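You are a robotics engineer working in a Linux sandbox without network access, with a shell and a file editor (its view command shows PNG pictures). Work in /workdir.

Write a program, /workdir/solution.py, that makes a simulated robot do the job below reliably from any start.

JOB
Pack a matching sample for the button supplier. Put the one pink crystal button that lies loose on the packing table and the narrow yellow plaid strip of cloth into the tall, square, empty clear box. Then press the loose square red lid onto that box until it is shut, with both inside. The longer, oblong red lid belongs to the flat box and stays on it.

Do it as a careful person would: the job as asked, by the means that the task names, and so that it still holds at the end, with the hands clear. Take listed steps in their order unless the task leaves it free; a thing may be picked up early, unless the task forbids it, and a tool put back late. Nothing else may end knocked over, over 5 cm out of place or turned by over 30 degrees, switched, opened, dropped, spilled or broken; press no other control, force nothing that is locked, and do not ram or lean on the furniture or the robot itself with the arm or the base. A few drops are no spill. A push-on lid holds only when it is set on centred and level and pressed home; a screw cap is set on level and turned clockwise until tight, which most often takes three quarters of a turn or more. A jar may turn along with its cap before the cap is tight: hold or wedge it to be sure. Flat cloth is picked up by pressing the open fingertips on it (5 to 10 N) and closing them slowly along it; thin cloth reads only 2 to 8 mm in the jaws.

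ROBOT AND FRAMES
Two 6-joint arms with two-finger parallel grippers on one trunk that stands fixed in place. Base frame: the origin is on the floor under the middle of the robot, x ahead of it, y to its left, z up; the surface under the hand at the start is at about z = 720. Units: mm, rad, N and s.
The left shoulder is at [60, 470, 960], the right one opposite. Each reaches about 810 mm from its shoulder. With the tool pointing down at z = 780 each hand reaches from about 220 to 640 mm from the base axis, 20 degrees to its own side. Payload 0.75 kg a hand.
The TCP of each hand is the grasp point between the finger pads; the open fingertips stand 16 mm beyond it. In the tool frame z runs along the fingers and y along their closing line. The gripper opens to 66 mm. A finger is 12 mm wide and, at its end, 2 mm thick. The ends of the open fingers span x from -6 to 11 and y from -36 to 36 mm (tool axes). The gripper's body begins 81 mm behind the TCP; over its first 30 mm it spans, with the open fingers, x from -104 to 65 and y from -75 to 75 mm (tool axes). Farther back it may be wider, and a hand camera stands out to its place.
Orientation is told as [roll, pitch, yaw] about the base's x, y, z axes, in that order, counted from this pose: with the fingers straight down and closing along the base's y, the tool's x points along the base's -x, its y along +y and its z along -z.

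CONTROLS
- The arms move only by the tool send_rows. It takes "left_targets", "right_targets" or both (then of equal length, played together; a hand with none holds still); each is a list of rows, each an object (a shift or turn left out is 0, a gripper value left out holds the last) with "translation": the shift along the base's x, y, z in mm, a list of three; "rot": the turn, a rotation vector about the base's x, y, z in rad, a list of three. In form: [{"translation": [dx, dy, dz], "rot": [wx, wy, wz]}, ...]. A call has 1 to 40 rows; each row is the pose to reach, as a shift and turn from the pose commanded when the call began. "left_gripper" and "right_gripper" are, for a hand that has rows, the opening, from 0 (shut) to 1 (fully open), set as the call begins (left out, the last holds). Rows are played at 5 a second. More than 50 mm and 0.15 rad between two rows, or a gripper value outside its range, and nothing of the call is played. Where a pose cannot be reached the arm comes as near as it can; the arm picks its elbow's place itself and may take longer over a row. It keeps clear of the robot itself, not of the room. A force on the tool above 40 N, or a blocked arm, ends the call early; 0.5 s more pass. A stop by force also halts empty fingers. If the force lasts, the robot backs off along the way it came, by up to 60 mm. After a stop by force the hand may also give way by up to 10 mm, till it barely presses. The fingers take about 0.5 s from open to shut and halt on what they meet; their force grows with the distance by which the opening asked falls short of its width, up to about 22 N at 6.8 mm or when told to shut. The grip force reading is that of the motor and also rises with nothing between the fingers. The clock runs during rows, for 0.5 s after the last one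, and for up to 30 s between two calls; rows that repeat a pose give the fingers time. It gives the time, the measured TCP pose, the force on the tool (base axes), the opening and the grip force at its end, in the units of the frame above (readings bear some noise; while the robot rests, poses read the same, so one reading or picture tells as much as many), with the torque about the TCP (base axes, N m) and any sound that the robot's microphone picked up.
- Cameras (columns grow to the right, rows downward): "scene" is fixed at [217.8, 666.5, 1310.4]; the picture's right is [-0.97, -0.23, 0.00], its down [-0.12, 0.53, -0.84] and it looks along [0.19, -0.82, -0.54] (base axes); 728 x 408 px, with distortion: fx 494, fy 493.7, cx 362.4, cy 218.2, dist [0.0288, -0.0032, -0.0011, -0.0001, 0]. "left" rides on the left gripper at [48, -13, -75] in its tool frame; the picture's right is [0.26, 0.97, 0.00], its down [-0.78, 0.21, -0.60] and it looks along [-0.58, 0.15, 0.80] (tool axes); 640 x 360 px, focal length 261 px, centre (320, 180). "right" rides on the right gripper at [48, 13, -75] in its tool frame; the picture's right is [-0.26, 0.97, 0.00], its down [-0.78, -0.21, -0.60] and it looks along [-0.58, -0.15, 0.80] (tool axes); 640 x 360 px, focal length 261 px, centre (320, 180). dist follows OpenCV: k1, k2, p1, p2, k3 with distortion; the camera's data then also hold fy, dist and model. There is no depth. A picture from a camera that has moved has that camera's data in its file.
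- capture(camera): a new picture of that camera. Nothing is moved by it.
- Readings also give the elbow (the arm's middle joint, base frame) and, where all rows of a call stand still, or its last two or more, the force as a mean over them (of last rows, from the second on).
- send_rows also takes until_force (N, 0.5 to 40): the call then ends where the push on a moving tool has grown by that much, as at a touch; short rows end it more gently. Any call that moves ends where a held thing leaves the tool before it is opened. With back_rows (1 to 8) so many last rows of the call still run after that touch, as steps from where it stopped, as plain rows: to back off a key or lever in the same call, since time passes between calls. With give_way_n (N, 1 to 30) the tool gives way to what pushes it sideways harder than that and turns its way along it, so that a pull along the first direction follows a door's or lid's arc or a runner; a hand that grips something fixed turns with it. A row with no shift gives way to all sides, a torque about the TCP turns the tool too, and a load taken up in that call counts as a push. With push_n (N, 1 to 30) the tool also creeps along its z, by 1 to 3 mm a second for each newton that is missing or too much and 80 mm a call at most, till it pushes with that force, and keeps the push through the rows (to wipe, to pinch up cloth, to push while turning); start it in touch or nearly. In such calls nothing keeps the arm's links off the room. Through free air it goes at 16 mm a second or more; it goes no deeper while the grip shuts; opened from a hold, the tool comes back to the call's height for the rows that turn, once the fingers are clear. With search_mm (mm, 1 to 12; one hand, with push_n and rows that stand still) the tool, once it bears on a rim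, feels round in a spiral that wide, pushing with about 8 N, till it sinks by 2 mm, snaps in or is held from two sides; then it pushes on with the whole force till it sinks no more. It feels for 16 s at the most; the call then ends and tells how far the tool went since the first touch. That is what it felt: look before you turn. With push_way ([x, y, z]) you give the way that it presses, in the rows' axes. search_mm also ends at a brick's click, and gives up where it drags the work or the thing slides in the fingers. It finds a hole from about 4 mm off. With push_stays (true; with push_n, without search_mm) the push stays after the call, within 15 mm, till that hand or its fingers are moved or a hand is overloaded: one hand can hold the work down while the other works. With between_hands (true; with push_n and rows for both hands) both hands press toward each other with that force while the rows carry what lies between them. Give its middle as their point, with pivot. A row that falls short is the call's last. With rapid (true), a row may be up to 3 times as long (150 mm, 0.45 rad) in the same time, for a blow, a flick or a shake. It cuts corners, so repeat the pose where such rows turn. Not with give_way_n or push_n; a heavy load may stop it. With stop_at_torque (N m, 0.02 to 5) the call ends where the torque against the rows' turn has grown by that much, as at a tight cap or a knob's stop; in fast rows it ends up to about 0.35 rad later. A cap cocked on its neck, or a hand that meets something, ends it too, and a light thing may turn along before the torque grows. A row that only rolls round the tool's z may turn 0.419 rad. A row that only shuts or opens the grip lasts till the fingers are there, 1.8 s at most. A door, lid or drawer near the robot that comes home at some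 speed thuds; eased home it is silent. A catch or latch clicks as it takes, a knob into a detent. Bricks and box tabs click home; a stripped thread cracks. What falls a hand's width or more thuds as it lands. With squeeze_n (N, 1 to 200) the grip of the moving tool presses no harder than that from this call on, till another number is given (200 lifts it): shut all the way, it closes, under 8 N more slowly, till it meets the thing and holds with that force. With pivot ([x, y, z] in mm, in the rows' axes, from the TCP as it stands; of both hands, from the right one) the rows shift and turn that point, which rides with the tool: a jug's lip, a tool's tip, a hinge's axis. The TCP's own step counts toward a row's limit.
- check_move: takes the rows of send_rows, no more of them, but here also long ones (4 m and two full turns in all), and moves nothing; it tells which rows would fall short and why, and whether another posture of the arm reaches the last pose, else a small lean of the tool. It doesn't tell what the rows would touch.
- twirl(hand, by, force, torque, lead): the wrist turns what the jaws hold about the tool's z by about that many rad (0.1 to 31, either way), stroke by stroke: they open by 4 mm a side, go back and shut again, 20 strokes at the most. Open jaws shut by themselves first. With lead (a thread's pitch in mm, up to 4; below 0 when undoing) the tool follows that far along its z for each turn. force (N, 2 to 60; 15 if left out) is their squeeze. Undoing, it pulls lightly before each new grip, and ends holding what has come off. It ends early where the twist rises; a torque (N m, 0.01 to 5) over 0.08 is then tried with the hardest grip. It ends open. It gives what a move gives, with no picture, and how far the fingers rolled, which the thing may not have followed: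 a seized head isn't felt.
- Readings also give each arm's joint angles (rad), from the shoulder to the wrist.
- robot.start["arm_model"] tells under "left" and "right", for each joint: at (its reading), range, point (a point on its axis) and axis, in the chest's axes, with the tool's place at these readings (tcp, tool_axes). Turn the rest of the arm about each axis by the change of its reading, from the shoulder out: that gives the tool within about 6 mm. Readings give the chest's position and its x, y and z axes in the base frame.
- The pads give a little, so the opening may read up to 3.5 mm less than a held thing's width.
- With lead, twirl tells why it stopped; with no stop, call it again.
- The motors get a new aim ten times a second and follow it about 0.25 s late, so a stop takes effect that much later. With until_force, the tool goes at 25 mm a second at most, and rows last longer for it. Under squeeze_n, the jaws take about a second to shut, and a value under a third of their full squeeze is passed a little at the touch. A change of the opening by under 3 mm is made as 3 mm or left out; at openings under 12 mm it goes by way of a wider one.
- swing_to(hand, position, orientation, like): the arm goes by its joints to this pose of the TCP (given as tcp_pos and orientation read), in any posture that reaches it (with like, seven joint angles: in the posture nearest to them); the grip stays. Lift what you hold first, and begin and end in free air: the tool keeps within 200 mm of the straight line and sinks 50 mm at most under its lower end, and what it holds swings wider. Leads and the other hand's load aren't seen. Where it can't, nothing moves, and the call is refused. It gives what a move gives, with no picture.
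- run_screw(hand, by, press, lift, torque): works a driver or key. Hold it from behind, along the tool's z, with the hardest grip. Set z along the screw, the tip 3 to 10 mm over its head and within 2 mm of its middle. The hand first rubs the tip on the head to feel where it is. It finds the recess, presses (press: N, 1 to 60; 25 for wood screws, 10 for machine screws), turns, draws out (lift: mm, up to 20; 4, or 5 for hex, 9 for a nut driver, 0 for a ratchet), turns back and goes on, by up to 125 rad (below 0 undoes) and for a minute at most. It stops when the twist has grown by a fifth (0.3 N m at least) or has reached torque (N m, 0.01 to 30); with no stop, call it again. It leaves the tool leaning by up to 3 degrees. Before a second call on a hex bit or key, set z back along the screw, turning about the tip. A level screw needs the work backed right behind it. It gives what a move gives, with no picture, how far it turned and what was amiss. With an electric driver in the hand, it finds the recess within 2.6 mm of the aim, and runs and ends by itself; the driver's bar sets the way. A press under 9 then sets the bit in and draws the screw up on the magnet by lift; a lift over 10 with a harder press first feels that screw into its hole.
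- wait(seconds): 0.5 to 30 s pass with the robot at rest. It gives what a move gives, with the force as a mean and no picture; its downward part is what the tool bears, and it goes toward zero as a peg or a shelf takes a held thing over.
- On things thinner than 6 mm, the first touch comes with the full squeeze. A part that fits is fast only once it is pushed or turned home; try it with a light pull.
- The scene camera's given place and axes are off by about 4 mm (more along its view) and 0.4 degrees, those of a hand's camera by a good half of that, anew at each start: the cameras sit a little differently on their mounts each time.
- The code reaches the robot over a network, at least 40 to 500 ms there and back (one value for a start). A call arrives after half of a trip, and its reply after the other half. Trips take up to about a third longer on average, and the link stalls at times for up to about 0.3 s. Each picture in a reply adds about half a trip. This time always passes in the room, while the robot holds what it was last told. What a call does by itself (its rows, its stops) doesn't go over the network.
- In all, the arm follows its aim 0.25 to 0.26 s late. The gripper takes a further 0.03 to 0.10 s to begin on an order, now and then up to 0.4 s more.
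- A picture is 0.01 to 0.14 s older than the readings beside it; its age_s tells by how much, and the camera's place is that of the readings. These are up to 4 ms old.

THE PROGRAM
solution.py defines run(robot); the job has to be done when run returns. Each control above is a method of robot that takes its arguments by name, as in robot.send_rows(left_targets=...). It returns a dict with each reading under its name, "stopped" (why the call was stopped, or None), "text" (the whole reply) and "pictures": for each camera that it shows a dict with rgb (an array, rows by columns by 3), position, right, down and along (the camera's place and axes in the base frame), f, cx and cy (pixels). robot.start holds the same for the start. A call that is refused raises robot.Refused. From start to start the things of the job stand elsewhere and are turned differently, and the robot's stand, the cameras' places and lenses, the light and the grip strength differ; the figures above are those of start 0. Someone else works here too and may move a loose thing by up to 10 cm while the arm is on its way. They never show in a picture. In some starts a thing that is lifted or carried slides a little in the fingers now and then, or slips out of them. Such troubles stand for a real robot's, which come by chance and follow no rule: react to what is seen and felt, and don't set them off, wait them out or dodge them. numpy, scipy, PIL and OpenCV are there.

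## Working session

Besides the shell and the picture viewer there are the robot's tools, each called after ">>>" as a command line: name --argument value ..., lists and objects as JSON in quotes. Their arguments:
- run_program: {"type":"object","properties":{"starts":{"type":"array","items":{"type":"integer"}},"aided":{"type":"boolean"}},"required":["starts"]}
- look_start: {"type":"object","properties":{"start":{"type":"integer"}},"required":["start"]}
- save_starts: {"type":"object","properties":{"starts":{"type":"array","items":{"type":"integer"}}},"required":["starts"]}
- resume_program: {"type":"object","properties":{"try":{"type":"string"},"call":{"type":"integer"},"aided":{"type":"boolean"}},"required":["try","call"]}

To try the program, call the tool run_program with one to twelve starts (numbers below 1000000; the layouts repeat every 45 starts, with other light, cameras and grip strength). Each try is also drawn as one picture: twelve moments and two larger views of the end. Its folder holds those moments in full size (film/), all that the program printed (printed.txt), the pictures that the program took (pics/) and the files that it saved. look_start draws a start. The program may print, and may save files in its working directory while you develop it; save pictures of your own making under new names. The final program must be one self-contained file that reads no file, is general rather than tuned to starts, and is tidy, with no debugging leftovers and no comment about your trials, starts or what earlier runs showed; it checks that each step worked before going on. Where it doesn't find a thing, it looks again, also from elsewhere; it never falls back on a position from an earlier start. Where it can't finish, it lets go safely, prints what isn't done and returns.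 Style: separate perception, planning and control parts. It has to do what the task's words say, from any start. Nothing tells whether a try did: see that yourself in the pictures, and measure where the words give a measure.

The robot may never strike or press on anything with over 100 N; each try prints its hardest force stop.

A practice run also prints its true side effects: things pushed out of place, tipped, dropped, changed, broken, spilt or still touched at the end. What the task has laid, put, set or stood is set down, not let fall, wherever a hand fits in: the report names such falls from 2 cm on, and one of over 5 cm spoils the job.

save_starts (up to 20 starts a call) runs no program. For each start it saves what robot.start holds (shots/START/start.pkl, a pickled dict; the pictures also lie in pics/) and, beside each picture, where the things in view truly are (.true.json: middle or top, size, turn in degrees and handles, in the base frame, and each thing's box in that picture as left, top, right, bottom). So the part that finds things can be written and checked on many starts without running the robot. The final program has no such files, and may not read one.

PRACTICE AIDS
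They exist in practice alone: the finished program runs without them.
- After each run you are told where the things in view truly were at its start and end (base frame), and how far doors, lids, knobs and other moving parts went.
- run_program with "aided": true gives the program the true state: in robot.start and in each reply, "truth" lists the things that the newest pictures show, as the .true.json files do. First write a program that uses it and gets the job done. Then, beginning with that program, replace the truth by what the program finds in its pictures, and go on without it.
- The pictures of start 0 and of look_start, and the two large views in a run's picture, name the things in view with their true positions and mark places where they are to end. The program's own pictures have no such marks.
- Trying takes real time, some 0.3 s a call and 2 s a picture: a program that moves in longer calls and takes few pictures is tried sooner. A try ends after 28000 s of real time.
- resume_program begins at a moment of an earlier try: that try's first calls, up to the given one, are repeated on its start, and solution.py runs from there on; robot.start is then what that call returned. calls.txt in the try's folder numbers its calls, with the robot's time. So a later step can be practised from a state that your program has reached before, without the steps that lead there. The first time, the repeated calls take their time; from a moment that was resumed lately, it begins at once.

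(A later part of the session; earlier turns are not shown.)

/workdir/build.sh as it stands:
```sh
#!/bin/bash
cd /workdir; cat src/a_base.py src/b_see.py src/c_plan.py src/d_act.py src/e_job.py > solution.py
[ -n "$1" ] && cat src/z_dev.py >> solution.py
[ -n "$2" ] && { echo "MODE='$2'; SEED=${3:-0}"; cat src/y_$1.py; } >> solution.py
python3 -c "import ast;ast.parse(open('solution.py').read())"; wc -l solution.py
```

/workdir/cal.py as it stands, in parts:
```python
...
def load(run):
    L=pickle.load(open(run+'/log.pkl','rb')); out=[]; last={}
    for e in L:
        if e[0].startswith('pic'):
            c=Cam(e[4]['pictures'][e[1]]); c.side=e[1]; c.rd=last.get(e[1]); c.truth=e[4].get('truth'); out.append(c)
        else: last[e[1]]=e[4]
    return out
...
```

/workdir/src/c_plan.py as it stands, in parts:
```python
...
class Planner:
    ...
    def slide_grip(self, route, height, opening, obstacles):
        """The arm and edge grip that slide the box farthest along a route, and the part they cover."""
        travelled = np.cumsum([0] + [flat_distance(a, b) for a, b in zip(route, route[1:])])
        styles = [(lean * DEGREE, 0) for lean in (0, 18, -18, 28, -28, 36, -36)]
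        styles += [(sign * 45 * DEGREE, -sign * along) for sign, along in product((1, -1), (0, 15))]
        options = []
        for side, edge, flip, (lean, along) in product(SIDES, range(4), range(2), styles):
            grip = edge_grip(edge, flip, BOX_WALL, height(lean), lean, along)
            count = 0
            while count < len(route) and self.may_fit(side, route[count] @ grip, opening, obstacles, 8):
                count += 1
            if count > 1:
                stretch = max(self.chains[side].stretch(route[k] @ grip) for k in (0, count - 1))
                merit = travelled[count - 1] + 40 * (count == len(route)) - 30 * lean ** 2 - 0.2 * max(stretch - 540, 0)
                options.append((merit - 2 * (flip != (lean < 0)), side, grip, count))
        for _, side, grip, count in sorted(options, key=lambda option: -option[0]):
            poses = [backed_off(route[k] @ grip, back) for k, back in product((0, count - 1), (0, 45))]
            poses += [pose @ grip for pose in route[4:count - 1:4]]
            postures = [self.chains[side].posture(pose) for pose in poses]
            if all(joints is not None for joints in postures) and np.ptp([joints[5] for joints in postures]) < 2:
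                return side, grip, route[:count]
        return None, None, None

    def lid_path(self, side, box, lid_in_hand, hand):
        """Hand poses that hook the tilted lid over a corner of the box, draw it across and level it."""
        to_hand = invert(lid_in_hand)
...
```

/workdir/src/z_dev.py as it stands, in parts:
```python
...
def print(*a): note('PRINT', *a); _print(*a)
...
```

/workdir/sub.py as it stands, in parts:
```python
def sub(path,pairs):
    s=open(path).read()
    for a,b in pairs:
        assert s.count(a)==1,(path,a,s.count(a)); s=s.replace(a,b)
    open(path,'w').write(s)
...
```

```bash
cd /workdir && python3 - <<'E'
from sub import *
sub('src/c_plan.py',[("""                return side, grip, route[:count]
        return None, None, None
""","""                return side, grip, route[:count]
        if options and len(route) > 7:
            return self.slide_grip(route[:len(route) // 2], height, opening, obstacles)
        return None, None, None
""")])
E
timeout 300 python3 dry.py 8.1 v 2>&1 | cut -c1-170 | head -n 30; ./build.sh dev
```

```text
  slide [629.  72.] [320. -10.] -> [467.  48.] True
  slide [467.  48.] [320. -10.] -> [320. -10.] True
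  slide [324.   9.] [570.  40.] -> [570.  40.] True
8.1 box box [629.  72.] y-56 btn [374. 159.] strip [420. 246.] obl [ 440. -120.] | ok | slides 3 sets 0 [] []
good 1 of 1
2043 solution.py
```

>>> run_program --starts '[81,46,76,50,57,63,70,88]' --aided true

```text
start 81: the program ran to its end; ended at 596 s after 316 calls; force stops 0; side effects: none; picture: runs/041_start81/film.png
truly, at the start (base frame, mm): crystal button middle [208.0, 107.0, 723.0], turned -152.0 degrees; tall lidded box middle [524.0, 92.0, 766.0], turned -68.0 degrees; plaid strip middle [426.0, 247.0, 721.0], its own corners [[383.0, 273.0, 721.0], [416.0, 204.0, 724.0], [451.0, 218.0, 721.0], [445.0, 254.0, 721.0]], 100% lying open; lid middle [397.0, -130.0, 791.0], turned -90.0 degrees; lid middle [440.0, -120.0, 779.0], turned 0.0 degrees; flat button box middle [440.0, -120.0, 750.0], turned 0.0 degrees; lilac crystal button middle [553.0, 237.0, 723.0], turned -6.0 degrees; lilac crystal button middle [564.0, 211.0, 723.0], turned 26.0 degrees; lilac crystal button middle [566.0, 230.0, 723.0], turned 4.0 degrees; lilac crystal button middle [578.0, 218.0, 723.0], turned 86.0 degrees; lilac crystal button middle [567.0, 246.0, 723.0], turned -76.0 degrees; small zip bag middle [584.0, 237.0, 724.0], its own corners [[532.0, 246.0, 725.0], [556.0, 192.0, 725.0], [637.0, 227.0, 722.0], [612.0, 282.0, 721.0]], 100% lying open; lilac crystal button middle [586.0, 237.0, 723.0], turned -86.0 degrees; lilac crystal button middle [581.0, 251.0, 723.0], turned -36.0 degrees; lilac crystal button middle [595.0, 225.0, 723.0], turned -28.0 degrees
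truly, at the end (base frame, mm): tall lidded box middle [524.0, 85.0, 766.0], turned -67.0 degrees; lilac crystal button middle [475.0, 434.0, 728.0], turned 84.0 degrees; lilac crystal button middle [474.0, 449.0, 728.0], turned 55.0 degrees; lilac crystal button middle [484.0, 424.0, 729.0], turned 42.0 degrees; lilac crystal button middle [489.0, 437.0, 729.0], turned -66.0 degrees; crystal button middle [473.0, 484.0, 727.0], turned -24.0 degrees; lilac crystal button middle [488.0, 450.0, 730.0], turned 84.0 degrees; lilac crystal button middle [498.0, 426.0, 732.0], turned -13.0 degrees; narrow zip bag of seven lilac buttons middle [504.0, 438.0, 735.0], its own corners [[457.0, 461.0, 730.0], [460.0, 409.0, 729.0], [553.0, 414.0, 738.0], [549.0, 467.0, 739.0]], 100% lying open; crystal button middle [474.0, 499.0, 727.0], turned -37.0 degrees; lilac crystal button middle [501.0, 445.0, 732.0], turned -43.0 degrees; crystal button middle [491.0, 484.0, 727.0], turned 5.0 degrees; lilac crystal button middle [501.0, 480.0, 733.0], turned -53.0 degrees; lilac crystal button middle [507.0, 432.0, 727.0], turned -59.0 degrees; narrow zip bag of eight lilac buttons middle [500.0, 492.0, 734.0], its own corners [[547.0, 468.0, 728.0], [544.0, 521.0, 729.0], [452.0, 516.0, 738.0], [455.0, 463.0, 737.0]], 100% lying open; lilac crystal button middle [499.0, 494.0, 733.0], turned -33.0 degrees
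Trying again: the right hand was stopped: stopped in row 17 (right hand): the held thing left the tool; the commanded pose is now the measured one.
Trying again: the upturned lid needs a square grip.
Trying again: the right hand was stopped: stopped in row 6 (right hand): the held thing left the tool; the commanded pose is now the measured one.
Done: the box is packed and shut.

start 46: the program ran to its end; ended at 328 s after 189 calls; force stops 0; side effects: none; picture: runs/041_start46/film.png
truly, at the start (base frame, mm): crystal button middle [213.0, 145.0, 723.0], turned -116.0 degrees; tall lidded box middle [440.0, 90.0, 766.0], turned 141.0 degrees; plaid strip middle [426.0, 297.0, 721.0], its own corners [[383.0, 323.0, 721.0], [416.0, 254.0, 724.0], [451.0, 268.0, 721.0], [445.0, 304.0, 721.0]], 100% lying open; lid middle [397.0, -80.0, 791.0], turned -90.0 degrees; lid middle [440.0, -70.0, 779.0], turned 0.0 degrees; flat button box middle [440.0, -70.0, 750.0], turned 0.0 degrees
truly, at the end (base frame, mm): lilac crystal button middle [475.0, 484.0, 728.0], turned 84.0 degrees; lilac crystal button middle [484.0, 474.0, 729.0], turned 42.0 degrees; lilac crystal button middle [474.0, 499.0, 728.0], turned 55.0 degrees; lilac crystal button middle [489.0, 487.0, 729.0], turned -66.0 degrees; lilac crystal button middle [498.0, 476.0, 732.0], turned -13.0 degrees; lilac crystal button middle [488.0, 500.0, 730.0], turned 84.0 degrees; narrow zip bag of seven lilac buttons middle [504.0, 488.0, 735.0], its own corners [[457.0, 511.0, 730.0], [460.0, 459.0, 729.0], [553.0, 464.0, 738.0], [549.0, 517.0, 739.0]], 100% lying open; crystal button middle [473.0, 534.0, 727.0], turned -24.0 degrees; lilac crystal button middle [501.0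, 495.0, 732.0], turned -43.0 degrees; lilac crystal button middle [507.0, 482.0, 727.0], turned -59.0 degrees; crystal button middle [474.0, 549.0, 727.0], turned -37.0 degrees; narrow zip bag of lilac buttons and one blue middle [508.0, 488.0, 727.0], its own corners [[556.0, 464.0, 729.0], [553.0, 517.0, 729.0], [460.0, 512.0, 726.0], [463.0, 459.0, 725.0]], 100% lying open; lilac crystal button middle [501.0, 530.0, 733.0], turned -53.0 degrees; crystal button middle [491.0, 534.0, 727.0], turned 5.0 degrees; crystal button middle [509.0, 502.0, 727.0], turned 48.0 degrees; narrow zip bag of eight lilac buttons middle [500.0, 542.0, 734.0], its own corners [[547.0, 518.0, 728.0], [544.0, 571.0, 729.0], [452.0, 566.0, 738.0], [455.0, 513.0, 737.0]], 100% lying open
Done: the box is packed and shut.

start 76: the program ran to its end; ended at 376 s after 223 calls; force stops 1, the hardest at 40 N; side effects: none; picture: runs/041_start76/film.png
truly, at the start (base frame, mm): crystal button middle [214.0, 114.0, 723.0], turned -47.0 degrees; tall lidded box middle [494.0, 84.0, 766.0], turned -44.0 degrees; plaid strip middle [426.0, 247.0, 721.0], its own corners [[383.0, 273.0, 721.0], [416.0, 204.0, 724.0], [451.0, 218.0, 721.0], [445.0, 254.0, 721.0]], 100% lying open; lid middle [397.0, -130.0, 791.0], turned -90.0 degrees; lid middle [440.0, -120.0, 779.0], turned 0.0 degrees; flat button box middle [440.0, -120.0, 750.0], turned 0.0 degrees; square tub middle [590.0, -280.0, 754.0], turned -90.0 degrees; lilac crystal button middle [553.0, 237.0, 723.0], turned -6.0 degrees; lilac crystal button middle [564.0, 211.0, 723.0], turned 26.0 degrees; lilac crystal button middle [566.0, 230.0, 723.0], turned 4.0 degrees; lilac crystal button middle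 [567.0, 246.0, 723.0], turned -76.0 degrees; lilac crystal button middle [578.0, 218.0, 723.0], turned 86.0 degrees; small zip bag middle [584.0, 237.0, 724.0], its own corners [[532.0, 246.0, 725.0], [556.0, 192.0, 725.0], [637.0, 227.0, 722.0], [612.0, 282.0, 721.0]], 100% lying open; lilac crystal button middle [581.0, 251.0, 723.0], turned -36.0 degrees; lilac crystal button middle [586.0, 237.0, 723.0], turned -86.0 degrees; lilac crystal button middle [595.0, 225.0, 723.0], turned -28.0 degrees
truly, at the end (base frame, mm): tall lidded box middle [501.0, 82.0, 766.0], turned -45.0 degrees; lilac crystal button middle [475.0, 434.0, 728.0], turned 84.0 degrees; lilac crystal button middle [474.0, 449.0, 728.0], turned 55.0 degrees; lilac crystal button middle [484.0, 424.0, 729.0], turned 42.0 degrees; lilac crystal button middle [489.0, 437.0, 729.0], turned -66.0 degrees; lilac crystal button middle [488.0, 450.0, 730.0], turned 84.0 degrees; lilac crystal button middle [498.0, 426.0, 732.0], turned -13.0 degrees; crystal button middle [473.0, 484.0, 727.0], turned -24.0 degrees; narrow zip bag of seven lilac buttons middle [504.0, 438.0, 735.0], its own corners [[457.0, 461.0, 730.0], [460.0, 409.0, 729.0], [553.0, 414.0, 738.0], [549.0, 467.0, 739.0]], 100% lying open; lilac crystal button middle [501.0, 445.0, 732.0], turned -43.0 degrees; crystal button middle [474.0, 499.0, 727.0], turned -37.0 degrees; lilac crystal button middle [501.0, 480.0, 733.0], turned -53.0 degrees; crystal button middle [491.0, 484.0, 727.0], turned 5.0 degrees; narrow zip bag of eight lilac buttons middle [500.0, 492.0, 734.0], its own corners [[547.0, 468.0, 728.0], [544.0, 521.0, 729.0], [452.0, 516.0, 738.0], [455.0, 463.0, 737.0]], 100% lying open; lilac crystal button middle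 [499.0, 494.0, 733.0], turned -33.0 degrees; narrow zip bag of lilac buttons and one blue middle [508.0, 438.0, 727.0], its own corners [[556.0, 414.0, 729.0], [553.0, 467.0, 729.0], [460.0, 462.0, 726.0], [463.0, 409.0, 725.0]], 100% lying open
Trying again: the left hand was stopped: stopped in row 2 (left hand): the force on the tool passed its limit at 40 N (the readings are from after the stop); the commanded pose is now the measured one.
Done: the box is packed and shut.

start 50: the program ran to its end; ended at 334 s after 186 calls; force stops 0; side effects: none; picture: runs/041_start50/film.png
truly, at the start (base frame, mm): crystal button middle [473.0, 184.0, 723.0], turned 64.0 degrees; tall lidded box middle [580.0, 79.0, 766.0], turned 154.0 degrees; plaid strip middle [476.0, 297.0, 721.0], its own corners [[433.0, 323.0, 721.0], [466.0, 254.0, 724.0], [501.0, 268.0, 721.0], [495.0, 304.0, 721.0]], 100% lying open; lid middle [447.0, -80.0, 791.0], turned -90.0 degrees; lid middle [490.0, -70.0, 779.0], turned 0.0 degrees; flat button box middle [490.0, -70.0, 750.0], turned 0.0 degrees; lilac crystal button middle [614.0, 262.0, 723.0], turned 26.0 degrees; lilac crystal button middle [602.0, 287.0, 723.0], turned -6.0 degrees; lilac crystal button middle [616.0, 280.0, 723.0], turned 5.0 degrees; lilac crystal button middle [628.0, 268.0, 723.0], turned 86.0 degrees; lilac crystal button middle [617.0, 297.0, 723.0], turned -76.0 degrees; square tub middle [640.0, -230.0, 754.0], turned -90.0 degrees; small zip bag middle [634.0, 287.0, 724.0], its own corners [[582.0, 296.0, 725.0], [606.0, 242.0, 725.0], [687.0, 278.0, 722.0], [662.0, 332.0, 721.0]], 100% lying open; lilac crystal button middle [636.0, 287.0, 723.0], turned -86.0 degrees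; lilac crystal button middle [631.0, 301.0, 723.0], turned -36.0 degrees; lilac crystal button middle [645.0, 275.0, 723.0], turned -28.0 degrees
truly, at the end (base frame, mm): tall lidded box middle [575.0, 75.0, 766.0], turned 155.0 degrees; lilac crystal button middle [602.0, 287.0, 723.0], turned -6.0 degrees; narrow zip bag middle [631.0, 425.0, 722.0], its own corners [[591.0, 455.0, 721.0], [587.0, 401.0, 722.0], [667.0, 395.0, 723.0], [671.0, 450.0, 721.0]], 100% lying open; lilac crystal button middle [617.0, 297.0, 723.0], turned -76.0 degrees; lilac crystal button middle [616.0, 280.0, 723.0], turned 5.0 degrees
Done: the box is packed and shut.

start 57: the program ran to its end; ended at 688 s after 349 calls; force stops 0; side effects: none; picture: runs/041_start57/film.png
truly, at the start (base frame, mm): crystal button middle [230.0, 176.0, 723.0], turned -99.0 degrees; tall lidded box middle [476.0, 68.0, 766.0], turned 127.0 degrees; plaid strip middle [476.0, 247.0, 721.0], its own corners [[433.0, 273.0, 721.0], [466.0, 204.0, 724.0], [501.0, 218.0, 721.0], [495.0, 254.0, 721.0]], 100% lying open; lid middle [447.0, -130.0, 791.0], turned -90.0 degrees; lid middle [490.0, -120.0, 779.0], turned 0.0 degrees; flat button box middle [490.0, -120.0, 750.0], turned 0.0 degrees; lilac crystal button middle [603.0, 237.0, 723.0], turned -6.0 degrees; lilac crystal button middle [614.0, 211.0, 723.0], turned 26.0 degrees; lilac crystal button middle [616.0, 230.0, 723.0], turned 4.0 degrees; lilac crystal button middle [617.0, 246.0, 723.0], turned -76.0 degrees; lilac crystal button middle [628.0, 218.0, 723.0], turned 86.0 degrees; small zip bag middle [634.0, 237.0, 724.0], its own corners [[582.0, 246.0, 725.0], [606.0, 192.0, 725.0], [687.0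, 227.0, 722.0], [662.0, 282.0, 721.0]], 100% lying open; lilac crystal button middle [636.0, 237.0, 723.0], turned -86.0 degrees; lilac crystal button middle [631.0, 251.0, 723.0], turned -36.0 degrees; square tub middle [640.0, -280.0, 754.0], turned -90.0 degrees
truly, at the end (base frame, mm): tall lidded box middle [472.0, 65.0, 766.0], turned 127.0 degrees; oblong tub middle [552.0, 492.0, 745.0], turned -87.0 degrees; narrow zip bag of lilac buttons and one blue middle [558.0, 438.0, 727.0], its own corners [[606.0, 414.0, 729.0], [603.0, 467.0, 729.0], [510.0, 462.0, 726.0], [513.0, 409.0, 725.0]], 100% lying open; lid middle [497.0, -113.0, 779.0], turned 2.0 degrees; lid middle [472.0, 65.0, 813.0], turned 128.0 degrees; narrow zip bag middle [631.0, 375.0, 722.0], its own corners [[591.0, 405.0, 721.0], [587.0, 350.0, 722.0], [667.0, 345.0, 723.0], [671.0, 400.0, 721.0]], 100% lying open; flat button box middle [497.0, -113.0, 750.0], turned 2.0 degrees
Trying again: the right hand was stopped: stopped in row 4 (right hand): the held thing left the tool; the commanded pose is now the measured one.
Trying again: the lid is not in the fingers.
Trying again: the right hand was stopped: stopped in row 6 (right hand): the held thing left the tool; the commanded pose is now the measured one.
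Trying again: the lid is not in the fingers.
Trying again: the right hand was stopped: stopped in row 20 (right hand): the held thing left the tool; the commanded pose is now the measured one.
Trying again: the lid is not in the fingers.
Done: the box is packed and shut.

start 63: the program ran to its end; ended at 410 s after 220 calls; force stops 0; side effects: none; picture: runs/041_start63/film.png
truly, at the start (base frame, mm): crystal button middle [294.0, 8.0, 723.0], turned -136.0 degrees; tall lidded box middle [429.0, -23.0, 766.0], turned 42.0 degrees; plaid strip middle [426.0, 197.0, 721.0], its own corners [[383.0, 223.0, 721.0], [416.0, 154.0, 724.0], [451.0, 168.0, 721.0], [445.0, 204.0, 721.0]], 100% lying open; lid middle [397.0, -180.0, 791.0], turned -90.0 degrees; lid middle [440.0, -170.0, 779.0], turned 0.0 degrees; flat button box middle [440.0, -170.0, 750.0], turned 0.0 degrees; square tub middle [590.0, -330.0, 754.0], turned -90.0 degrees
truly, at the end (base frame, mm): crystal button middle [438.0, -9.0, 727.0], turned -131.0 degrees; tall lidded box middle [436.0, -13.0, 766.0], turned 42.0 degrees; plaid strip middle [435.0, -19.0, 729.0], its own corners [[417.0, -11.0, 725.0], [406.0, -49.0, 725.0], [426.0, -16.0, 725.0], [459.0, -25.0, 731.0]], 100% lying open; lilac crystal button middle [474.0, 399.0, 728.0], turned 55.0 degrees; crystal button middle [473.0, 434.0, 727.0], turned -24.0 degrees; lilac crystal button middle [475.0, 384.0, 728.0], turned 84.0 degrees; crystal button middle [474.0, 449.0, 727.0], turned -37.0 degrees; lid middle [440.0, -172.0, 779.0], turned 1.0 degrees; lilac crystal button middle [484.0, 374.0, 729.0], turned 42.0 degrees; lilac crystal button middle [488.0, 400.0, 730.0], turned 84.0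 degrees; lilac crystal button middle [472.0, 484.0, 728.0], turned -72.0 degrees; lilac crystal button middle [489.0, 387.0, 729.0], turned -66.0 degrees; crystal button middle [491.0, 434.0, 727.0], turned 5.0 degrees; lilac crystal button middle [498.0, 376.0, 732.0], turned -13.0 degrees; lilac crystal button middle [499.0, 444.0, 733.0], turned -33.0 degrees; narrow zip bag of eight lilac buttons middle [500.0, 442.0, 734.0], its own corners [[547.0, 418.0, 728.0], [544.0, 471.0, 729.0], [452.0, 466.0, 738.0], [455.0, 413.0, 737.0]], 100% lying open
Trying again: the box is no longer where it was.
Done: the box is packed and shut.

start 70: the program ran to its end; ended at 278 s after 188 calls; force stops 0; side effects: none; picture: runs/041_start70/film.png
truly, at the start (base frame, mm): crystal button middle [307.0, 193.0, 723.0], turned 44.0 degrees; tall lidded box middle [494.0, 102.0, 766.0], turned -52.0 degrees; plaid strip middle [426.0, 247.0, 721.0], its own corners [[383.0, 273.0, 721.0], [416.0, 204.0, 724.0], [451.0, 218.0, 721.0], [445.0, 254.0, 721.0]], 100% lying open; lid middle [397.0, -130.0, 791.0], turned -90.0 degrees; lid middle [440.0, -120.0, 779.0], turned 0.0 degrees; flat button box middle [440.0, -120.0, 750.0], turned 0.0 degrees; lilac crystal button middle [553.0, 237.0, 723.0], turned -6.0 degrees; lilac crystal button middle [564.0, 211.0, 723.0], turned 26.0 degrees; lilac crystal button middle [566.0, 230.0, 723.0], turned 4.0 degrees; lilac crystal button middle [567.0, 246.0, 723.0], turned -76.0 degrees; lilac crystal button middle [578.0, 218.0, 723.0], turned 86.0 degrees; small zip bag middle [584.0, 237.0, 724.0], its own corners [[532.0, 246.0, 725.0], [556.0, 192.0, 725.0], [637.0, 227.0, 722.0], [612.0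, 282.0, 721.0]], 100% lying open; lilac crystal button middle [581.0, 251.0, 723.0], turned -36.0 degrees; lilac crystal button middle [586.0, 237.0, 723.0], turned -86.0 degrees; lilac crystal button middle [595.0, 225.0, 723.0], turned -28.0 degrees; lilac crystal button middle [484.0, 424.0, 729.0], turned 42.0 degrees
truly, at the end (base frame, mm): tall lidded box middle [500.0, 99.0, 766.0], turned -52.0 degrees; lilac crystal button middle [475.0, 434.0, 728.0], turned 84.0 degrees; lilac crystal button middle [474.0, 449.0, 728.0], turned 55.0 degrees; lilac crystal button middle [484.0, 424.0, 729.0], turned 42.0 degrees; lilac crystal button middle [489.0, 437.0, 729.0], turned -66.0 degrees; lilac crystal button middle [488.0, 450.0, 730.0], turned 84.0 degrees; crystal button middle [473.0, 484.0, 727.0], turned -24.0 degrees; lilac crystal button middle [498.0, 426.0, 732.0], turned -13.0 degrees; narrow zip bag of seven lilac buttons middle [504.0, 438.0, 735.0], its own corners [[457.0, 461.0, 730.0], [460.0, 409.0, 729.0], [553.0, 414.0, 738.0], [549.0, 467.0, 739.0]], 100% lying open; lilac crystal button middle [501.0, 445.0, 732.0], turned -43.0 degrees; crystal button middle [474.0, 499.0, 727.0], turned -37.0 degrees; lilac crystal button middle [501.0, 480.0, 733.0], turned -53.0 degrees; crystal button middle [491.0, 484.0, 727.0], turned 5.0 degrees; lilac crystal button middle [507.0, 432.0, 727.0], turned -59.0 degrees; narrow zip bag of eight lilac buttons middle [500.0, 492.0, 734.0], its own corners [[547.0, 468.0, 728.0], [544.0, 521.0, 729.0], [452.0, 516.0, 738.0], [455.0, 463.0, 737.0]], 100% lying open; narrow zip bag of lilac buttons and one blue middle [508.0, 438.0, 727.0], its own corners [[556.0, 414.0, 729.0], [553.0, 467.0, 729.0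], [460.0, 462.0, 726.0], [463.0, 409.0, 725.0]], 100% lying open
Done: the box is packed and shut.

start 88: the program ran to its end; ended at 395 s after 215 calls; force stops 1, the hardest at 40 N; side effects: none; picture: runs/041_start88/film.png
truly, at the start (base frame, mm): crystal button middle [284.0, 166.0, 723.0], turned -10.0 degrees; tall lidded box middle [546.0, 66.0, 766.0], turned -8.0 degrees; plaid strip middle [476.0, 247.0, 721.0], its own corners [[433.0, 273.0, 721.0], [466.0, 204.0, 724.0], [501.0, 218.0, 721.0], [495.0, 254.0, 721.0]], 100% lying open; lid middle [447.0, -130.0, 791.0], turned -90.0 degrees; lid middle [490.0, -120.0, 779.0], turned 0.0 degrees; flat button box middle [490.0, -120.0, 750.0], turned 0.0 degrees; square tub middle [640.0, -280.0, 754.0], turned -90.0 degrees
truly, at the end (base frame, mm): tall lidded box middle [540.0, 65.0, 766.0], turned -6.0 degrees; lilac crystal button middle [525.0, 434.0, 728.0], turned 84.0 degrees; lilac crystal button middle [524.0, 449.0, 728.0], turned 55.0 degrees; lilac crystal button middle [534.0, 424.0, 729.0], turned 42.0 degrees; crystal button middle [523.0, 484.0, 727.0], turned -24.0 degrees; lilac crystal button middle [539.0, 437.0, 729.0], turned -66.0 degrees; lilac crystal button middle [538.0, 450.0, 730.0], turned 84.0 degrees; lilac crystal button middle [548.0, 426.0, 732.0], turned -13.0 degrees; narrow zip bag of seven lilac buttons middle [554.0, 438.0, 735.0], its own corners [[507.0, 461.0, 730.0], [510.0, 409.0, 729.0], [603.0, 414.0, 738.0], [599.0, 467.0, 739.0]], 100% lying open; lilac crystal button middle [551.0, 445.0, 732.0], turned -43.0 degrees; crystal button middle [541.0, 484.0, 727.0], turned 5.0 degrees; lilac crystal button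 middle [551.0, 480.0, 733.0], turned -53.0 degrees; narrow zip bag of eight lilac buttons middle [550.0, 492.0, 734.0], its own corners [[597.0, 468.0, 728.0], [594.0, 521.0, 729.0], [502.0, 516.0, 738.0], [505.0, 463.0, 737.0]], 100% lying open; lilac crystal button middle [549.0, 494.0, 733.0], turned -33.0 degrees; oblong tub middle [552.0, 492.0, 745.0], turned -87.0 degrees; lilac crystal button middle [557.0, 432.0, 727.0], turned -59.0 degrees
Trying again: the box is no longer where it was.
Trying again: the left hand was stopped: stopped in row 1 (left hand): the force on the tool passed its limit at 40 N (the readings are from after the stop); the commanded pose is now the measured one.
Done: the box is packed and shut.
```

```bash
cd /workdir && for s in 76 88; do echo "--- $s"; grep -n -B14 -A6 "passed its limit" runs/041_start$s/events.txt | cut -c1-170 | head -n 24; done
```

```text
--- 76
76-  mv #62 l [319.8  62.7 844.1] miss [-0.1 -1.8  0.4] op 28.1 F [-0.2, 2.2, -9.9] str 492 
77-  mv #63 l [314.1  66.  960.4] miss [-0.  -0.6  0.8] op 66.1 F [-0.1, 0.8, -9.5] str 529 
78-  see #64 left box:1.00/0.37/1 lid:1.00/1.00/0 obl:1.00/1.00/0 box[359.6  23.7 720. ] y47 t0.0 T[356.0, 21.0, 766.0] y-44.0 t0 lid[ 403.  -128.2  790.4] y0 t6.9 T[397.
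79-  mv #65 l [246.4 115.  855. ] miss [-0.6  1.7  0.3] op 32.0 F [1.6, -4.0, 5.9] str 445 
80-  mv #66 l [227.9 115.  764.3] miss [1.7 1.8 4. ] op 32.0 F [3.5, -2.6, 5.8] str 423 
81-  see #67 left lid:- obl:- box:-
82-  mv #68 l [220.9 116.5 744.4] miss [-0.8  1.3 -1.9] op 32.0 F [2.7, -3.3, 5.4] str 418 
83-  mv #69 l [216.6 116.5 731.1] miss [ 0.5  1.  -0.9] op 32.0 F [2.5, -3.5, 4.6] str 416 
84-  mv #71 l [213.5 116.5 725.5] miss [-1.3 -0.8  1.6] op 32.0 F [2.9, -2.4, 5.6] str 415 touch
85-  mv #72 l [213.5 116.5 723.5] miss [-2.2  0.2  1.3] op 32.0 F [-0.4, -1.4, 6.6] str 415 touch
86-  mv #74 l [213.5 116.5 719.5] miss [-2.8  1.   2.2] op 31.7 F [-0.3, 2.3, 9.4] str 415 touch
87-  mv #75 l [213.5 116.5 717.5] miss [-2.   0.3  4.4] op 31.7 F [-1.1, 6.8, 14.8] str 415 touch
88-  grip l 20 -> 22.0
89-  grip l 10 -> 12.1
90:   !! None stopped in row 2 (left hand): the force on the tool passed its limit at 40 N (the readings are from after the stop); the commanded pose is now the measured 
91:PRINT Trying again: the left hand was stopped: stopped in row 2 (left hand): the force on the tool passed its limit at 40 N (the readings are from after the stop); the
92-== recover #79 t=131.6
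93-  grip l 24 -> 23.9
94-  mv #81 l [222.6 115.1 760. ] miss [-1.7  0.5 -2.8] op 23.9 F [-2.3, 2.3, -9.9] str 420 
95-  mv #82 l [220.9 115.6 855. ] miss [ 1.6 -0.1 -1. ] op 23.9 F [-0.9, 0.1, -9.7] str 432 
96-== pack #82 t=137.8 button
97-  mv #83 l [178.8 163.2 911.9] miss [-1.9 -2.2  1.3] op 66.1 F [7.5, -14.6, 0.1] str 374 
--- 88
94-  grip l 0 -> 6.6
95-  mv #72 l [354.5  59.2 804.4] miss [ 6.5 -2.2  3.7] op 6.4 F [8.3, -14.3, -8.0] str 427 touch
96-  mv #73 l [354.5  59.2 797.7] miss [ 6.4 -2.4  8.3] op 6.4 F [-1.0, 1.3, 7.9] str 427 touch
97-  grip l 28 -> 28.4
98-  mv #75 l [334.   61.1 841.8] miss [ 4.2 -3.   4.8] op 28.4 F [6.3, -14.1, -6.8] str 419 
99-  mv #76 l [309.   46.8 959.3] miss [-2.1 -2.1  2.6] op 66.0 F [-11.6, 19.1, -6.4] str 541 
100-  see #77 left lid:0.95/0.95/2 obl:1.00/1.00/1 box:0.88/0.83/1 box[356.2   4.9 720. ] y81 t0.0 T[354.0, 6.0, 766.0] y-8.0 t0 lid[ 448.3 -133.9  790.5] y-1 t6.8 T[447.
101-  mv #78 l [286.5 166.9 855. ] miss [ 0.7 -0.7  0. ] op 32.0 F [9.6, -12.0, -2.2] str 400 
102-  mv #79 l [286.5 166.9 765. ] miss [-2.8  2.9  0.9] op 32.0 F [2.4, -3.0, 6.1] str 385 
103-  see #80 left lid:- obl:- box:0.96/0.20/1
104-  mv #81 l [286.  165.7 744. ] miss [-1.4  0.1 -0. ] op 32.0 F [-6.7, 9.8, 6.1] str 385 
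105-  mv #82 l [286.  165.7 730. ] miss [ 2.8 -2.   0.6] op 32.0 F [-7.7, 8.4, 6.4] str 385 
106-  mv #86 l [286.  165.7 720. ] miss [-2.6  1.6  2.1] op 31.9 F [-3.1, 5.1, 16.1] str 385 touch
107-  grip l 20 -> 21.6
108:   !! None stopped in row 1 (left hand): the force on the tool passed its limit at 40 N (the readings are from after the stop); the commanded pose is now the measured
109:PRINT Trying again: the left hand was stopped: stopped in row 1 (left hand): the force on the tool passed its limit at 40 N (the readings are from after the stop); th
110-== recover #88 t=165.1
111-  grip l 24 -> 23.8
112-  mv #90 l [284.  166.8 762.1] miss [-0.8  1.5 -2.6] op 23.8 F [-0.6, 0.7, -10.1] str 385 
113-  mv #91 l [283.2 168.3 855. ] miss [ 1.9 -0.6  2.9] op 23.8 F [0.3, 1.4, -10.5] str 400 
114-== pack #91 t=171.4 button
115-  mv #92 l [238.6 207.  911. ] miss [-0.6 -3.2  2.5] op 65.8 F [8.7, -11.0, -2.1] str 364 
```

```bash
cd /workdir && cat t52.py | cut -c1-250; python3 t52.py 'runs/041*' 2>&1 | cut -c1-220 | head -n 30
```

```text
import pickle,glob,sys,re,numpy as np
np.set_printoptions(suppress=True,precision=1,linewidth=200)
for d in sorted(glob.glob('runs/'+sys.argv[1])):
    try: L=pickle.load(open(d+'/log.pkl','rb'))
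    except Exception: continue
    for i,(k,kw,r) in enumerate(L):
        if k!='send': continue
        s='left' if 'left_targets' in kw else 'right'
        if abs((kw.get(s+'_gripper') or 0)*66-20)<.01 and i+2<len(L):
            z0=L[i-1][2][s+'_tcp_pos']; ori=np.degrees(r[s+'_orientation'])
            print(d[5:],i,s[0],'xy',np.round(z0[:2]),'ori',np.round(ori),'dz',np.array([L[j][2][s+'_tcp_pos'][2]-z0[2] for j in (i-3,i-2,i,i+1)]),'Fz',np.array([L[j][2][s+'_force'][2] for j in (i-3,i-2,i-1,i,i+1)]),'op',[L[j][2][s+'_opening'] for j i
```

```bash
cd /workdir && python3 t52.py '041*' 2>&1 | cut -c1-220 | head -n 30;  python3 t52.py '03[345]*' 2>&1 | cut -c1-220 | head -n 30
```

```text
041_start46 60 l xy [210. 151.] ori [ -4. -16. 176.] dz [0.9 0.  0.  0. ] Fz [ 5.2  7.2 13.8 14.9 13.8] op [21.9, 12.9, 12.6]
041_start50 76 l xy [477. 176.] ori [  0.  -2. -30.] dz [ 0.   0.  -0.2 -0.2] Fz [ 9.7 12.1 15.5 15.1 15.1] op [20.9, 12.9, 12.5]
041_start57 75 l xy [239. 179.] ori [ 0. 19. -1.] dz [0.1 0.  0.2 0.2] Fz [10.7 16.7 12.7 11.1 14.1] op [22.4, 12.8, 12.5]
041_start63 87 l xy [298.   7.] ori [  1.   1. -62.] dz [0.1 0.  0.  0. ] Fz [ 8.2 12.2 14.6 14.8 14.1] op [21.3, 12.5, 12.2]
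041_start70 76 l xy [315. 197.] ori [ -2.   1. -38.] dz [0.1 0.1 0.1 0. ] Fz [10.3 17.1 14.5 14.3 16.2] op [20.7, 13.0, 12.5]
041_start76 77 l xy [208. 114.] ori [  -0.  -18. -179.] dz [ 0.  -0.1  0.   0. ] Fz [ 9.4 14.8 12.9 10.8 10.8] op [22.0, 12.1, 0.0]
041_start76 95 l xy [267. 111.] ori [  0.  -0. -58.] dz [ 0.3  0.1 -0.1 -0.1] Fz [ 6.1 11.8 13.8 16.  13.1] op [21.2, 13.0, 12.4]
041_start81 78 l xy [208. 111.] ori [  -3.  -25. -179.] dz [0. 0. 0. 0.] Fz [11.9 17.2 15.1 14.2 15.5] op [21.5, 12.5, 12.5]
041_start88 87 l xy [286. 168.] ori [ -1.   2. -57.] dz [ 0.9  0.   0.  -0.2] Fz [ 5.9  9.7 16.1 16.3 -0.5] op [21.6, 12.7, 23.8]
041_start88 104 l xy [289. 167.] ori [ -1.   1. -57.] dz [ 0.1  0.1 -0.2 -0.2] Fz [ 7.7 11.3 16.2 19.8 15.9] op [20.6, 12.4, 12.0]
033_start21 61 l xy [395. 301.] ori [ -1.  -1. -25.] dz [0.1 0.  0.1 0.1] Fz [12.2 18.2 14.1 13.  10.9] op [20.4, 12.6, 12.6]
033_start23 87 l xy [404. 223.] ori [  1.  -1. -30.] dz [0.  0.  0.  0.1] Fz [ 9.6 12.7 11.5  9.   7.3] op [20.2, 12.2, 12.2]
033_start26 76 l xy [320. 122.] ori [  1.   3. -63.] dz [ 0.   0.  -0.2 -0.2] Fz [ 7.5 12.1 10.4  8.6 10. ] op [20.0, 12.5, 12.5]
033_start27 76 l xy [414. 124.] ori [ -1.  -1. -43.] dz [1.8 0.  0.  0.2] Fz [5.8 7.7 9.4 9.6 8.7] op [20.1, 12.5, 12.5]
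033_start28 83 l xy [344. 203.] ori [ -2.  -1. -45.] dz [ 0.   0.   0.  -0.1] Fz [ 9.5 14.9 13.7 13.1 12.6] op [19.2, 11.9, 11.9]
033_start31 76 l xy [210. 115.] ori [  -0.  -18. -179.] dz [ 0.   0.  -0.3 -0.3] Fz [ 9.  11.9 11.   8.6  9.5] op [20.5, 12.2, 12.2]
033_start32 76 l xy [392. 111.] ori [  1.  -3. -46.] dz [ 0.1  0.  -0.2  0. ] Fz [10.5 13.1 13.1 11.1 10.4] op [19.8, 12.2, 12.2]
035_start33 75 l xy [390.  76.] ori [ -3.  -2. -44.] dz [ 1.4  0.  -0.1  0.3] Fz [ 6.7  5.7  9.9 10.8  7.9] op [20.5, 12.2, 4.2]
035_start33 95 l xy [408.  95.] ori [ -3.  -3. -29.] dz [2.6 0.1 0.1 0.2] Fz [ 6.2  7.8 10.1  9.4  9.4] op [20.1, 12.5, 12.5]
035_start34 61 l xy [257. 283.] ori [ -1.   1. -27.] dz [0.1 0.  0.1 0. ] Fz [12.7 18.8 11.2  8.8  7.9] op [20.3, 12.6, 12.6]
035_start35 95 l xy [484. 188.] ori [ -2.  -2. -28.] dz [0.1 0.  0.1 0.2] Fz [12.7 14.6 13.1 12.7 12.1] op [19.9, 12.1, 12.1]
035_start36 75 l xy [218. 111.] ori [ 3. 25.  1.] dz [0.2 0.1 0.  0. ] Fz [ 7.7 11.7 12.4 11.   0.2] op [19.8, 1.7, 24.4]
035_start36 91 l xy [246. 129.] ori [  0.  10. -15.] dz [2.2 0.  0.1 0.1] Fz [ 3.4  8.4 12.1 14.3 13.2] op [21.4, 12.5, 12.5]
035_start40 76 l xy [412.  68.] ori [-1.  3.  1.] dz [ 0.2  0.  -0.1 -0.1] Fz [5.3 7.6 8.7 9.8 9.7] op [20.9, 0.8, 25.5]
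035_start40 94 l xy [412.  68.] ori [ -3.   1. -59.] dz [ 1.   0.3 -0.1  0. ] Fz [ 5.1  4.4 10.4 11.8 10.4] op [21.3, 12.5, 12.5]
035_start42 79 l xy [399. 160.] ori [  0.   1. -60.] dz [0.1 0.1 0.2 0.2] Fz [11.3 15.5 14.1 12.5 10.7] op [20.6, 12.0, 12.0]
035_start44 61 l xy [341. 200.] ori [ -1.   0. -41.] dz [0.1 0.  0.  0. ] Fz [10.4 17.9 14.  11.7 14.6] op [20.5, 12.4, 12.4]
```

```bash
cd /workdir && cat > t61.py <<'E'
import pickle,sys,numpy as np
np.set_printoptions(suppress=True,precision=1,linewidth=200)
d=sys.argv[1]; a,b=int(sys.argv[2]),int(sys.argv[3])
L=pickle.load(open('runs/'+d+'/log.pkl','rb'))
for i in range(a,b+1):
    k,kw,r=L[i]
    if k!='send':
        print(i,'cap',[ (x['name'],x['centre'],x.get('tilt')) for x in r['truth'] if x['name']=='crystal button' and x['centre'][1]<350]); continue
    s='left' if 'left_targets' in kw else 'right'
    print(i,'g',kw.get(s+'_gripper') and round(kw[s+'_gripper']*66,1),'t',r['time_s'],'pos',r[s+'_tcp_pos'],'F',r[s+'_force'],'M',r[s+'_moment'],'op',r[s+'_opening'],'ff',r[s+'_finger_force'],r.get('heard'))
E
python3 t61.py 041_start76 74 84; python3 t61.py 041_start88 85 93; sed -n 108,135p runs/041_start88/events.txt | cut -c1-170
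```

```text
74 g None t 125.9 pos [207.9, 114.2, 736.9] F [-0.3, 2.3, 9.4] M [0.27, 0.18, -0.12] op 31.7 ff 0.0 None
75 g None t 127.0 pos [207.9, 114.2, 736.8] F [-1.1, 6.8, 14.8] M [0.02, 0.21, 0.01] op 31.7 ff 0.1 None
76 g None t 128.2 pos [207.9, 114.1, 736.9] F [-1.2, 5.4, 12.9] M [0.11, 0.26, -0.02] op 31.5 ff 0.0 None
77 g 20.0 t 129.4 pos [207.9, 113.2, 736.9] F [-0.9, 4.0, 10.8] M [0.17, 0.2, 0.04] op 22.0 ff 3.1 None
78 g 10.0 t 130.5 pos [207.9, 112.8, 736.9] F [-5.5, 9.0, 10.8] M [-0.2, -0.21, 0.02] op 12.1 ff 6.9 None
79 g 0.0 t 131.6 pos [207.3, 112.4, 737.0] F [-3.0, 3.8, -0.5] M [-0.18, -0.25, 0.01] op 0.0 ff 17.1 None
80 g 24.0 t 133.3 pos [206.9, 112.0, 737.1] F [0.1, 0.4, 0.4] M [-0.04, -0.17, 0.0] op 23.9 ff 0.1 None
81 g None t 135.4 pos [217.8, 112.9, 771.9] F [-2.3, 2.3, -9.9] M [-0.43, -0.27, 0.14] op 23.9 ff 0.0 None
82 g None t 137.8 pos [219.1, 112.0, 869.1] F [-0.9, 0.1, -9.7] M [-0.41, -0.25, 0.15] op 23.9 ff 0.1 None
83 g 66.0 t 142.3 pos [176.2, 153.6, 928.1] F [7.5, -14.6, 0.1] M [0.38, 0.29, 0.01] op 66.1 ff 0.1 None
84 cap [('crystal button', [266.0, 116.0, 723.0], 0)]
85 g None t 161.3 pos [285.9, 168.6, 737.9] F [-2.7, 3.5, 9.7] M [0.22, 0.27, -0.05] op 31.9 ff 0.1 None
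86 g None t 162.6 pos [285.9, 168.5, 737.9] F [-3.1, 5.1, 16.1] M [0.18, 0.42, -0.04] op 31.9 ff 0.2 None
87 g 20.0 t 164.0 pos [285.7, 168.1, 737.9] F [-5.1, 5.7, 16.3] M [0.09, 0.04, -0.04] op 21.6 ff 5.2 None
88 g 10.0 t 165.1 pos [285.7, 167.7, 737.7] F [-1.0, 1.2, -0.5] M [-0.31, -0.34, -0.03] op 12.7 ff 19.4 None
89 g 24.0 t 166.6 pos [286.0, 168.0, 737.8] F [0.4, 0.5, -0.8] M [-0.12, -0.04, 0.08] op 23.8 ff 0.1 None
90 g None t 168.9 pos [285.8, 169.5, 775.4] F [-0.6, 0.7, -10.1] M [-0.28, -0.12, 0.05] op 23.8 ff 0.1 None
91 g None t 171.4 pos [287.4, 168.5, 874.1] F [0.3, 1.4, -10.5] M [-0.36, -0.24, 0.0] op 23.8 ff 0.1 None
92 g 66.0 t 173.1 pos [240.2, 205.1, 929.8] F [8.7, -11.0, -2.1] M [-0.42, -0.15, 0.05] op 65.8 ff 0.0 None
93 cap [('crystal button', [283.0, 165.0, 723.0], 0)]
   !! None stopped in row 1 (left hand): the force on the tool passed its limit at 40 N (the readings are from after the stop); the commanded pose is now the measured one
PRINT Trying again: the left hand was stopped: stopped in row 1 (left hand): the force on the tool passed its limit at 40 N (the readings are from after the stop); the co
== recover #88 t=165.1
  grip l 24 -> 23.8
  mv #90 l [284.  166.8 762.1] miss [-0.8  1.5 -2.6] op 23.8 F [-0.6, 0.7, -10.1] str 385 
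  mv #91 l [283.2 168.3 855. ] miss [ 1.9 -0.6  2.9] op 23.8 F [0.3, 1.4, -10.5] str 400 
== pack #91 t=171.4 button
  mv #92 l [238.6 207.  911. ] miss [-0.6 -3.2  2.5] op 65.8 F [8.7, -11.0, -2.1] str 364 
  see #93 left lid:0.87/0.87/1 obl:0.85/0.85/2 box:0.80/0.67/2 box[355.8   4.6 720. ] y81 t0.0 T[354.0, 6.0, 766.0] y-8.0 t0 lid[ 448.5 -133.9  790.4] y-0 t6.8 T[447.0, -
  sight button left [285.7 164.5 722.6] [283.0, 165.0, 723.0]
== pick #93 t=173.1 button
== position_box #93 t=173.1 left
  mv #94 l [284.9 165.8 855. ] miss [-1.3  4.5 -2.2] op 31.8 F [-8.5, 8.8, 2.0] str 400 
  mv #95 l [284.9 165.8 765. ] miss [ 0.  -1.4 -3.1] op 31.8 F [0.0, -1.2, 6.2] str 385 
  see #96 left lid:- obl:- box:1.00/0.20/1
  mv #97 l [283.6 164.5 744. ] miss [0.3 0.7 1.2] op 31.8 F [2.8, -3.8, 5.8] str 384 
  mv #98 l [283.6 164.5 730. ] miss [-1.  -0.3  1. ] op 31.8 F [-4.5, 8.6, 6.3] str 384 
  mv #102 l [283.6 164.5 720. ] miss [1.9 1.5 1.9] op 31.9 F [-8.2, 7.7, 11.3] str 385 touch
  mv #103 l [283.6 164.5 718. ] miss [2.5 0.8 4.3] op 31.9 F [-7.8, 9.4, 16.2] str 385 touch
  grip l 20 -> 20.6
  grip l 10 -> 12.4
  grip l 0 -> 12.0
  mv #107 l [282.1 162.4 757.3] miss [ 0.1  2.8 -2.5] op 11.9 F [5.4, -9.0, -9.8] str 384 
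== deposit #107 t=193.9
  mv #108 r [ 293.7 -233.6  943.5] miss [-1.7 -1.9 -2.2] op 66.0 F [1.8, -1.3, 7.5] str 281 
  see #109 right lid:0.97/0.88/1 obl:1.00/1.00/0 box:0.98/0.88/1 box[355.8   4.8 719.9] y81 t0.0 T[354.0, 6.0, 766.0] y-8.0 t0 lid[ 448.1 -133.6  790.4] y-1 t6.8 T[447.0,
  mv #110 l [355.8   4.8 855. ] miss [-1.1 -1.6 -0.6] op 4.2 F [-14.3, 22.8, -1.5] str 568 
  see #111 right lid:0.95/0.75/1 obl:1.00/1.00/0 box:0.95/0.84/0 box[355.9   4.9 719.9] y81 t0.0 T[354.0, 6.0, 766.0] y-8.0 t0 lid[ 448.2 -133.5  790.4] y-1 t6.8 T[447.0,
```

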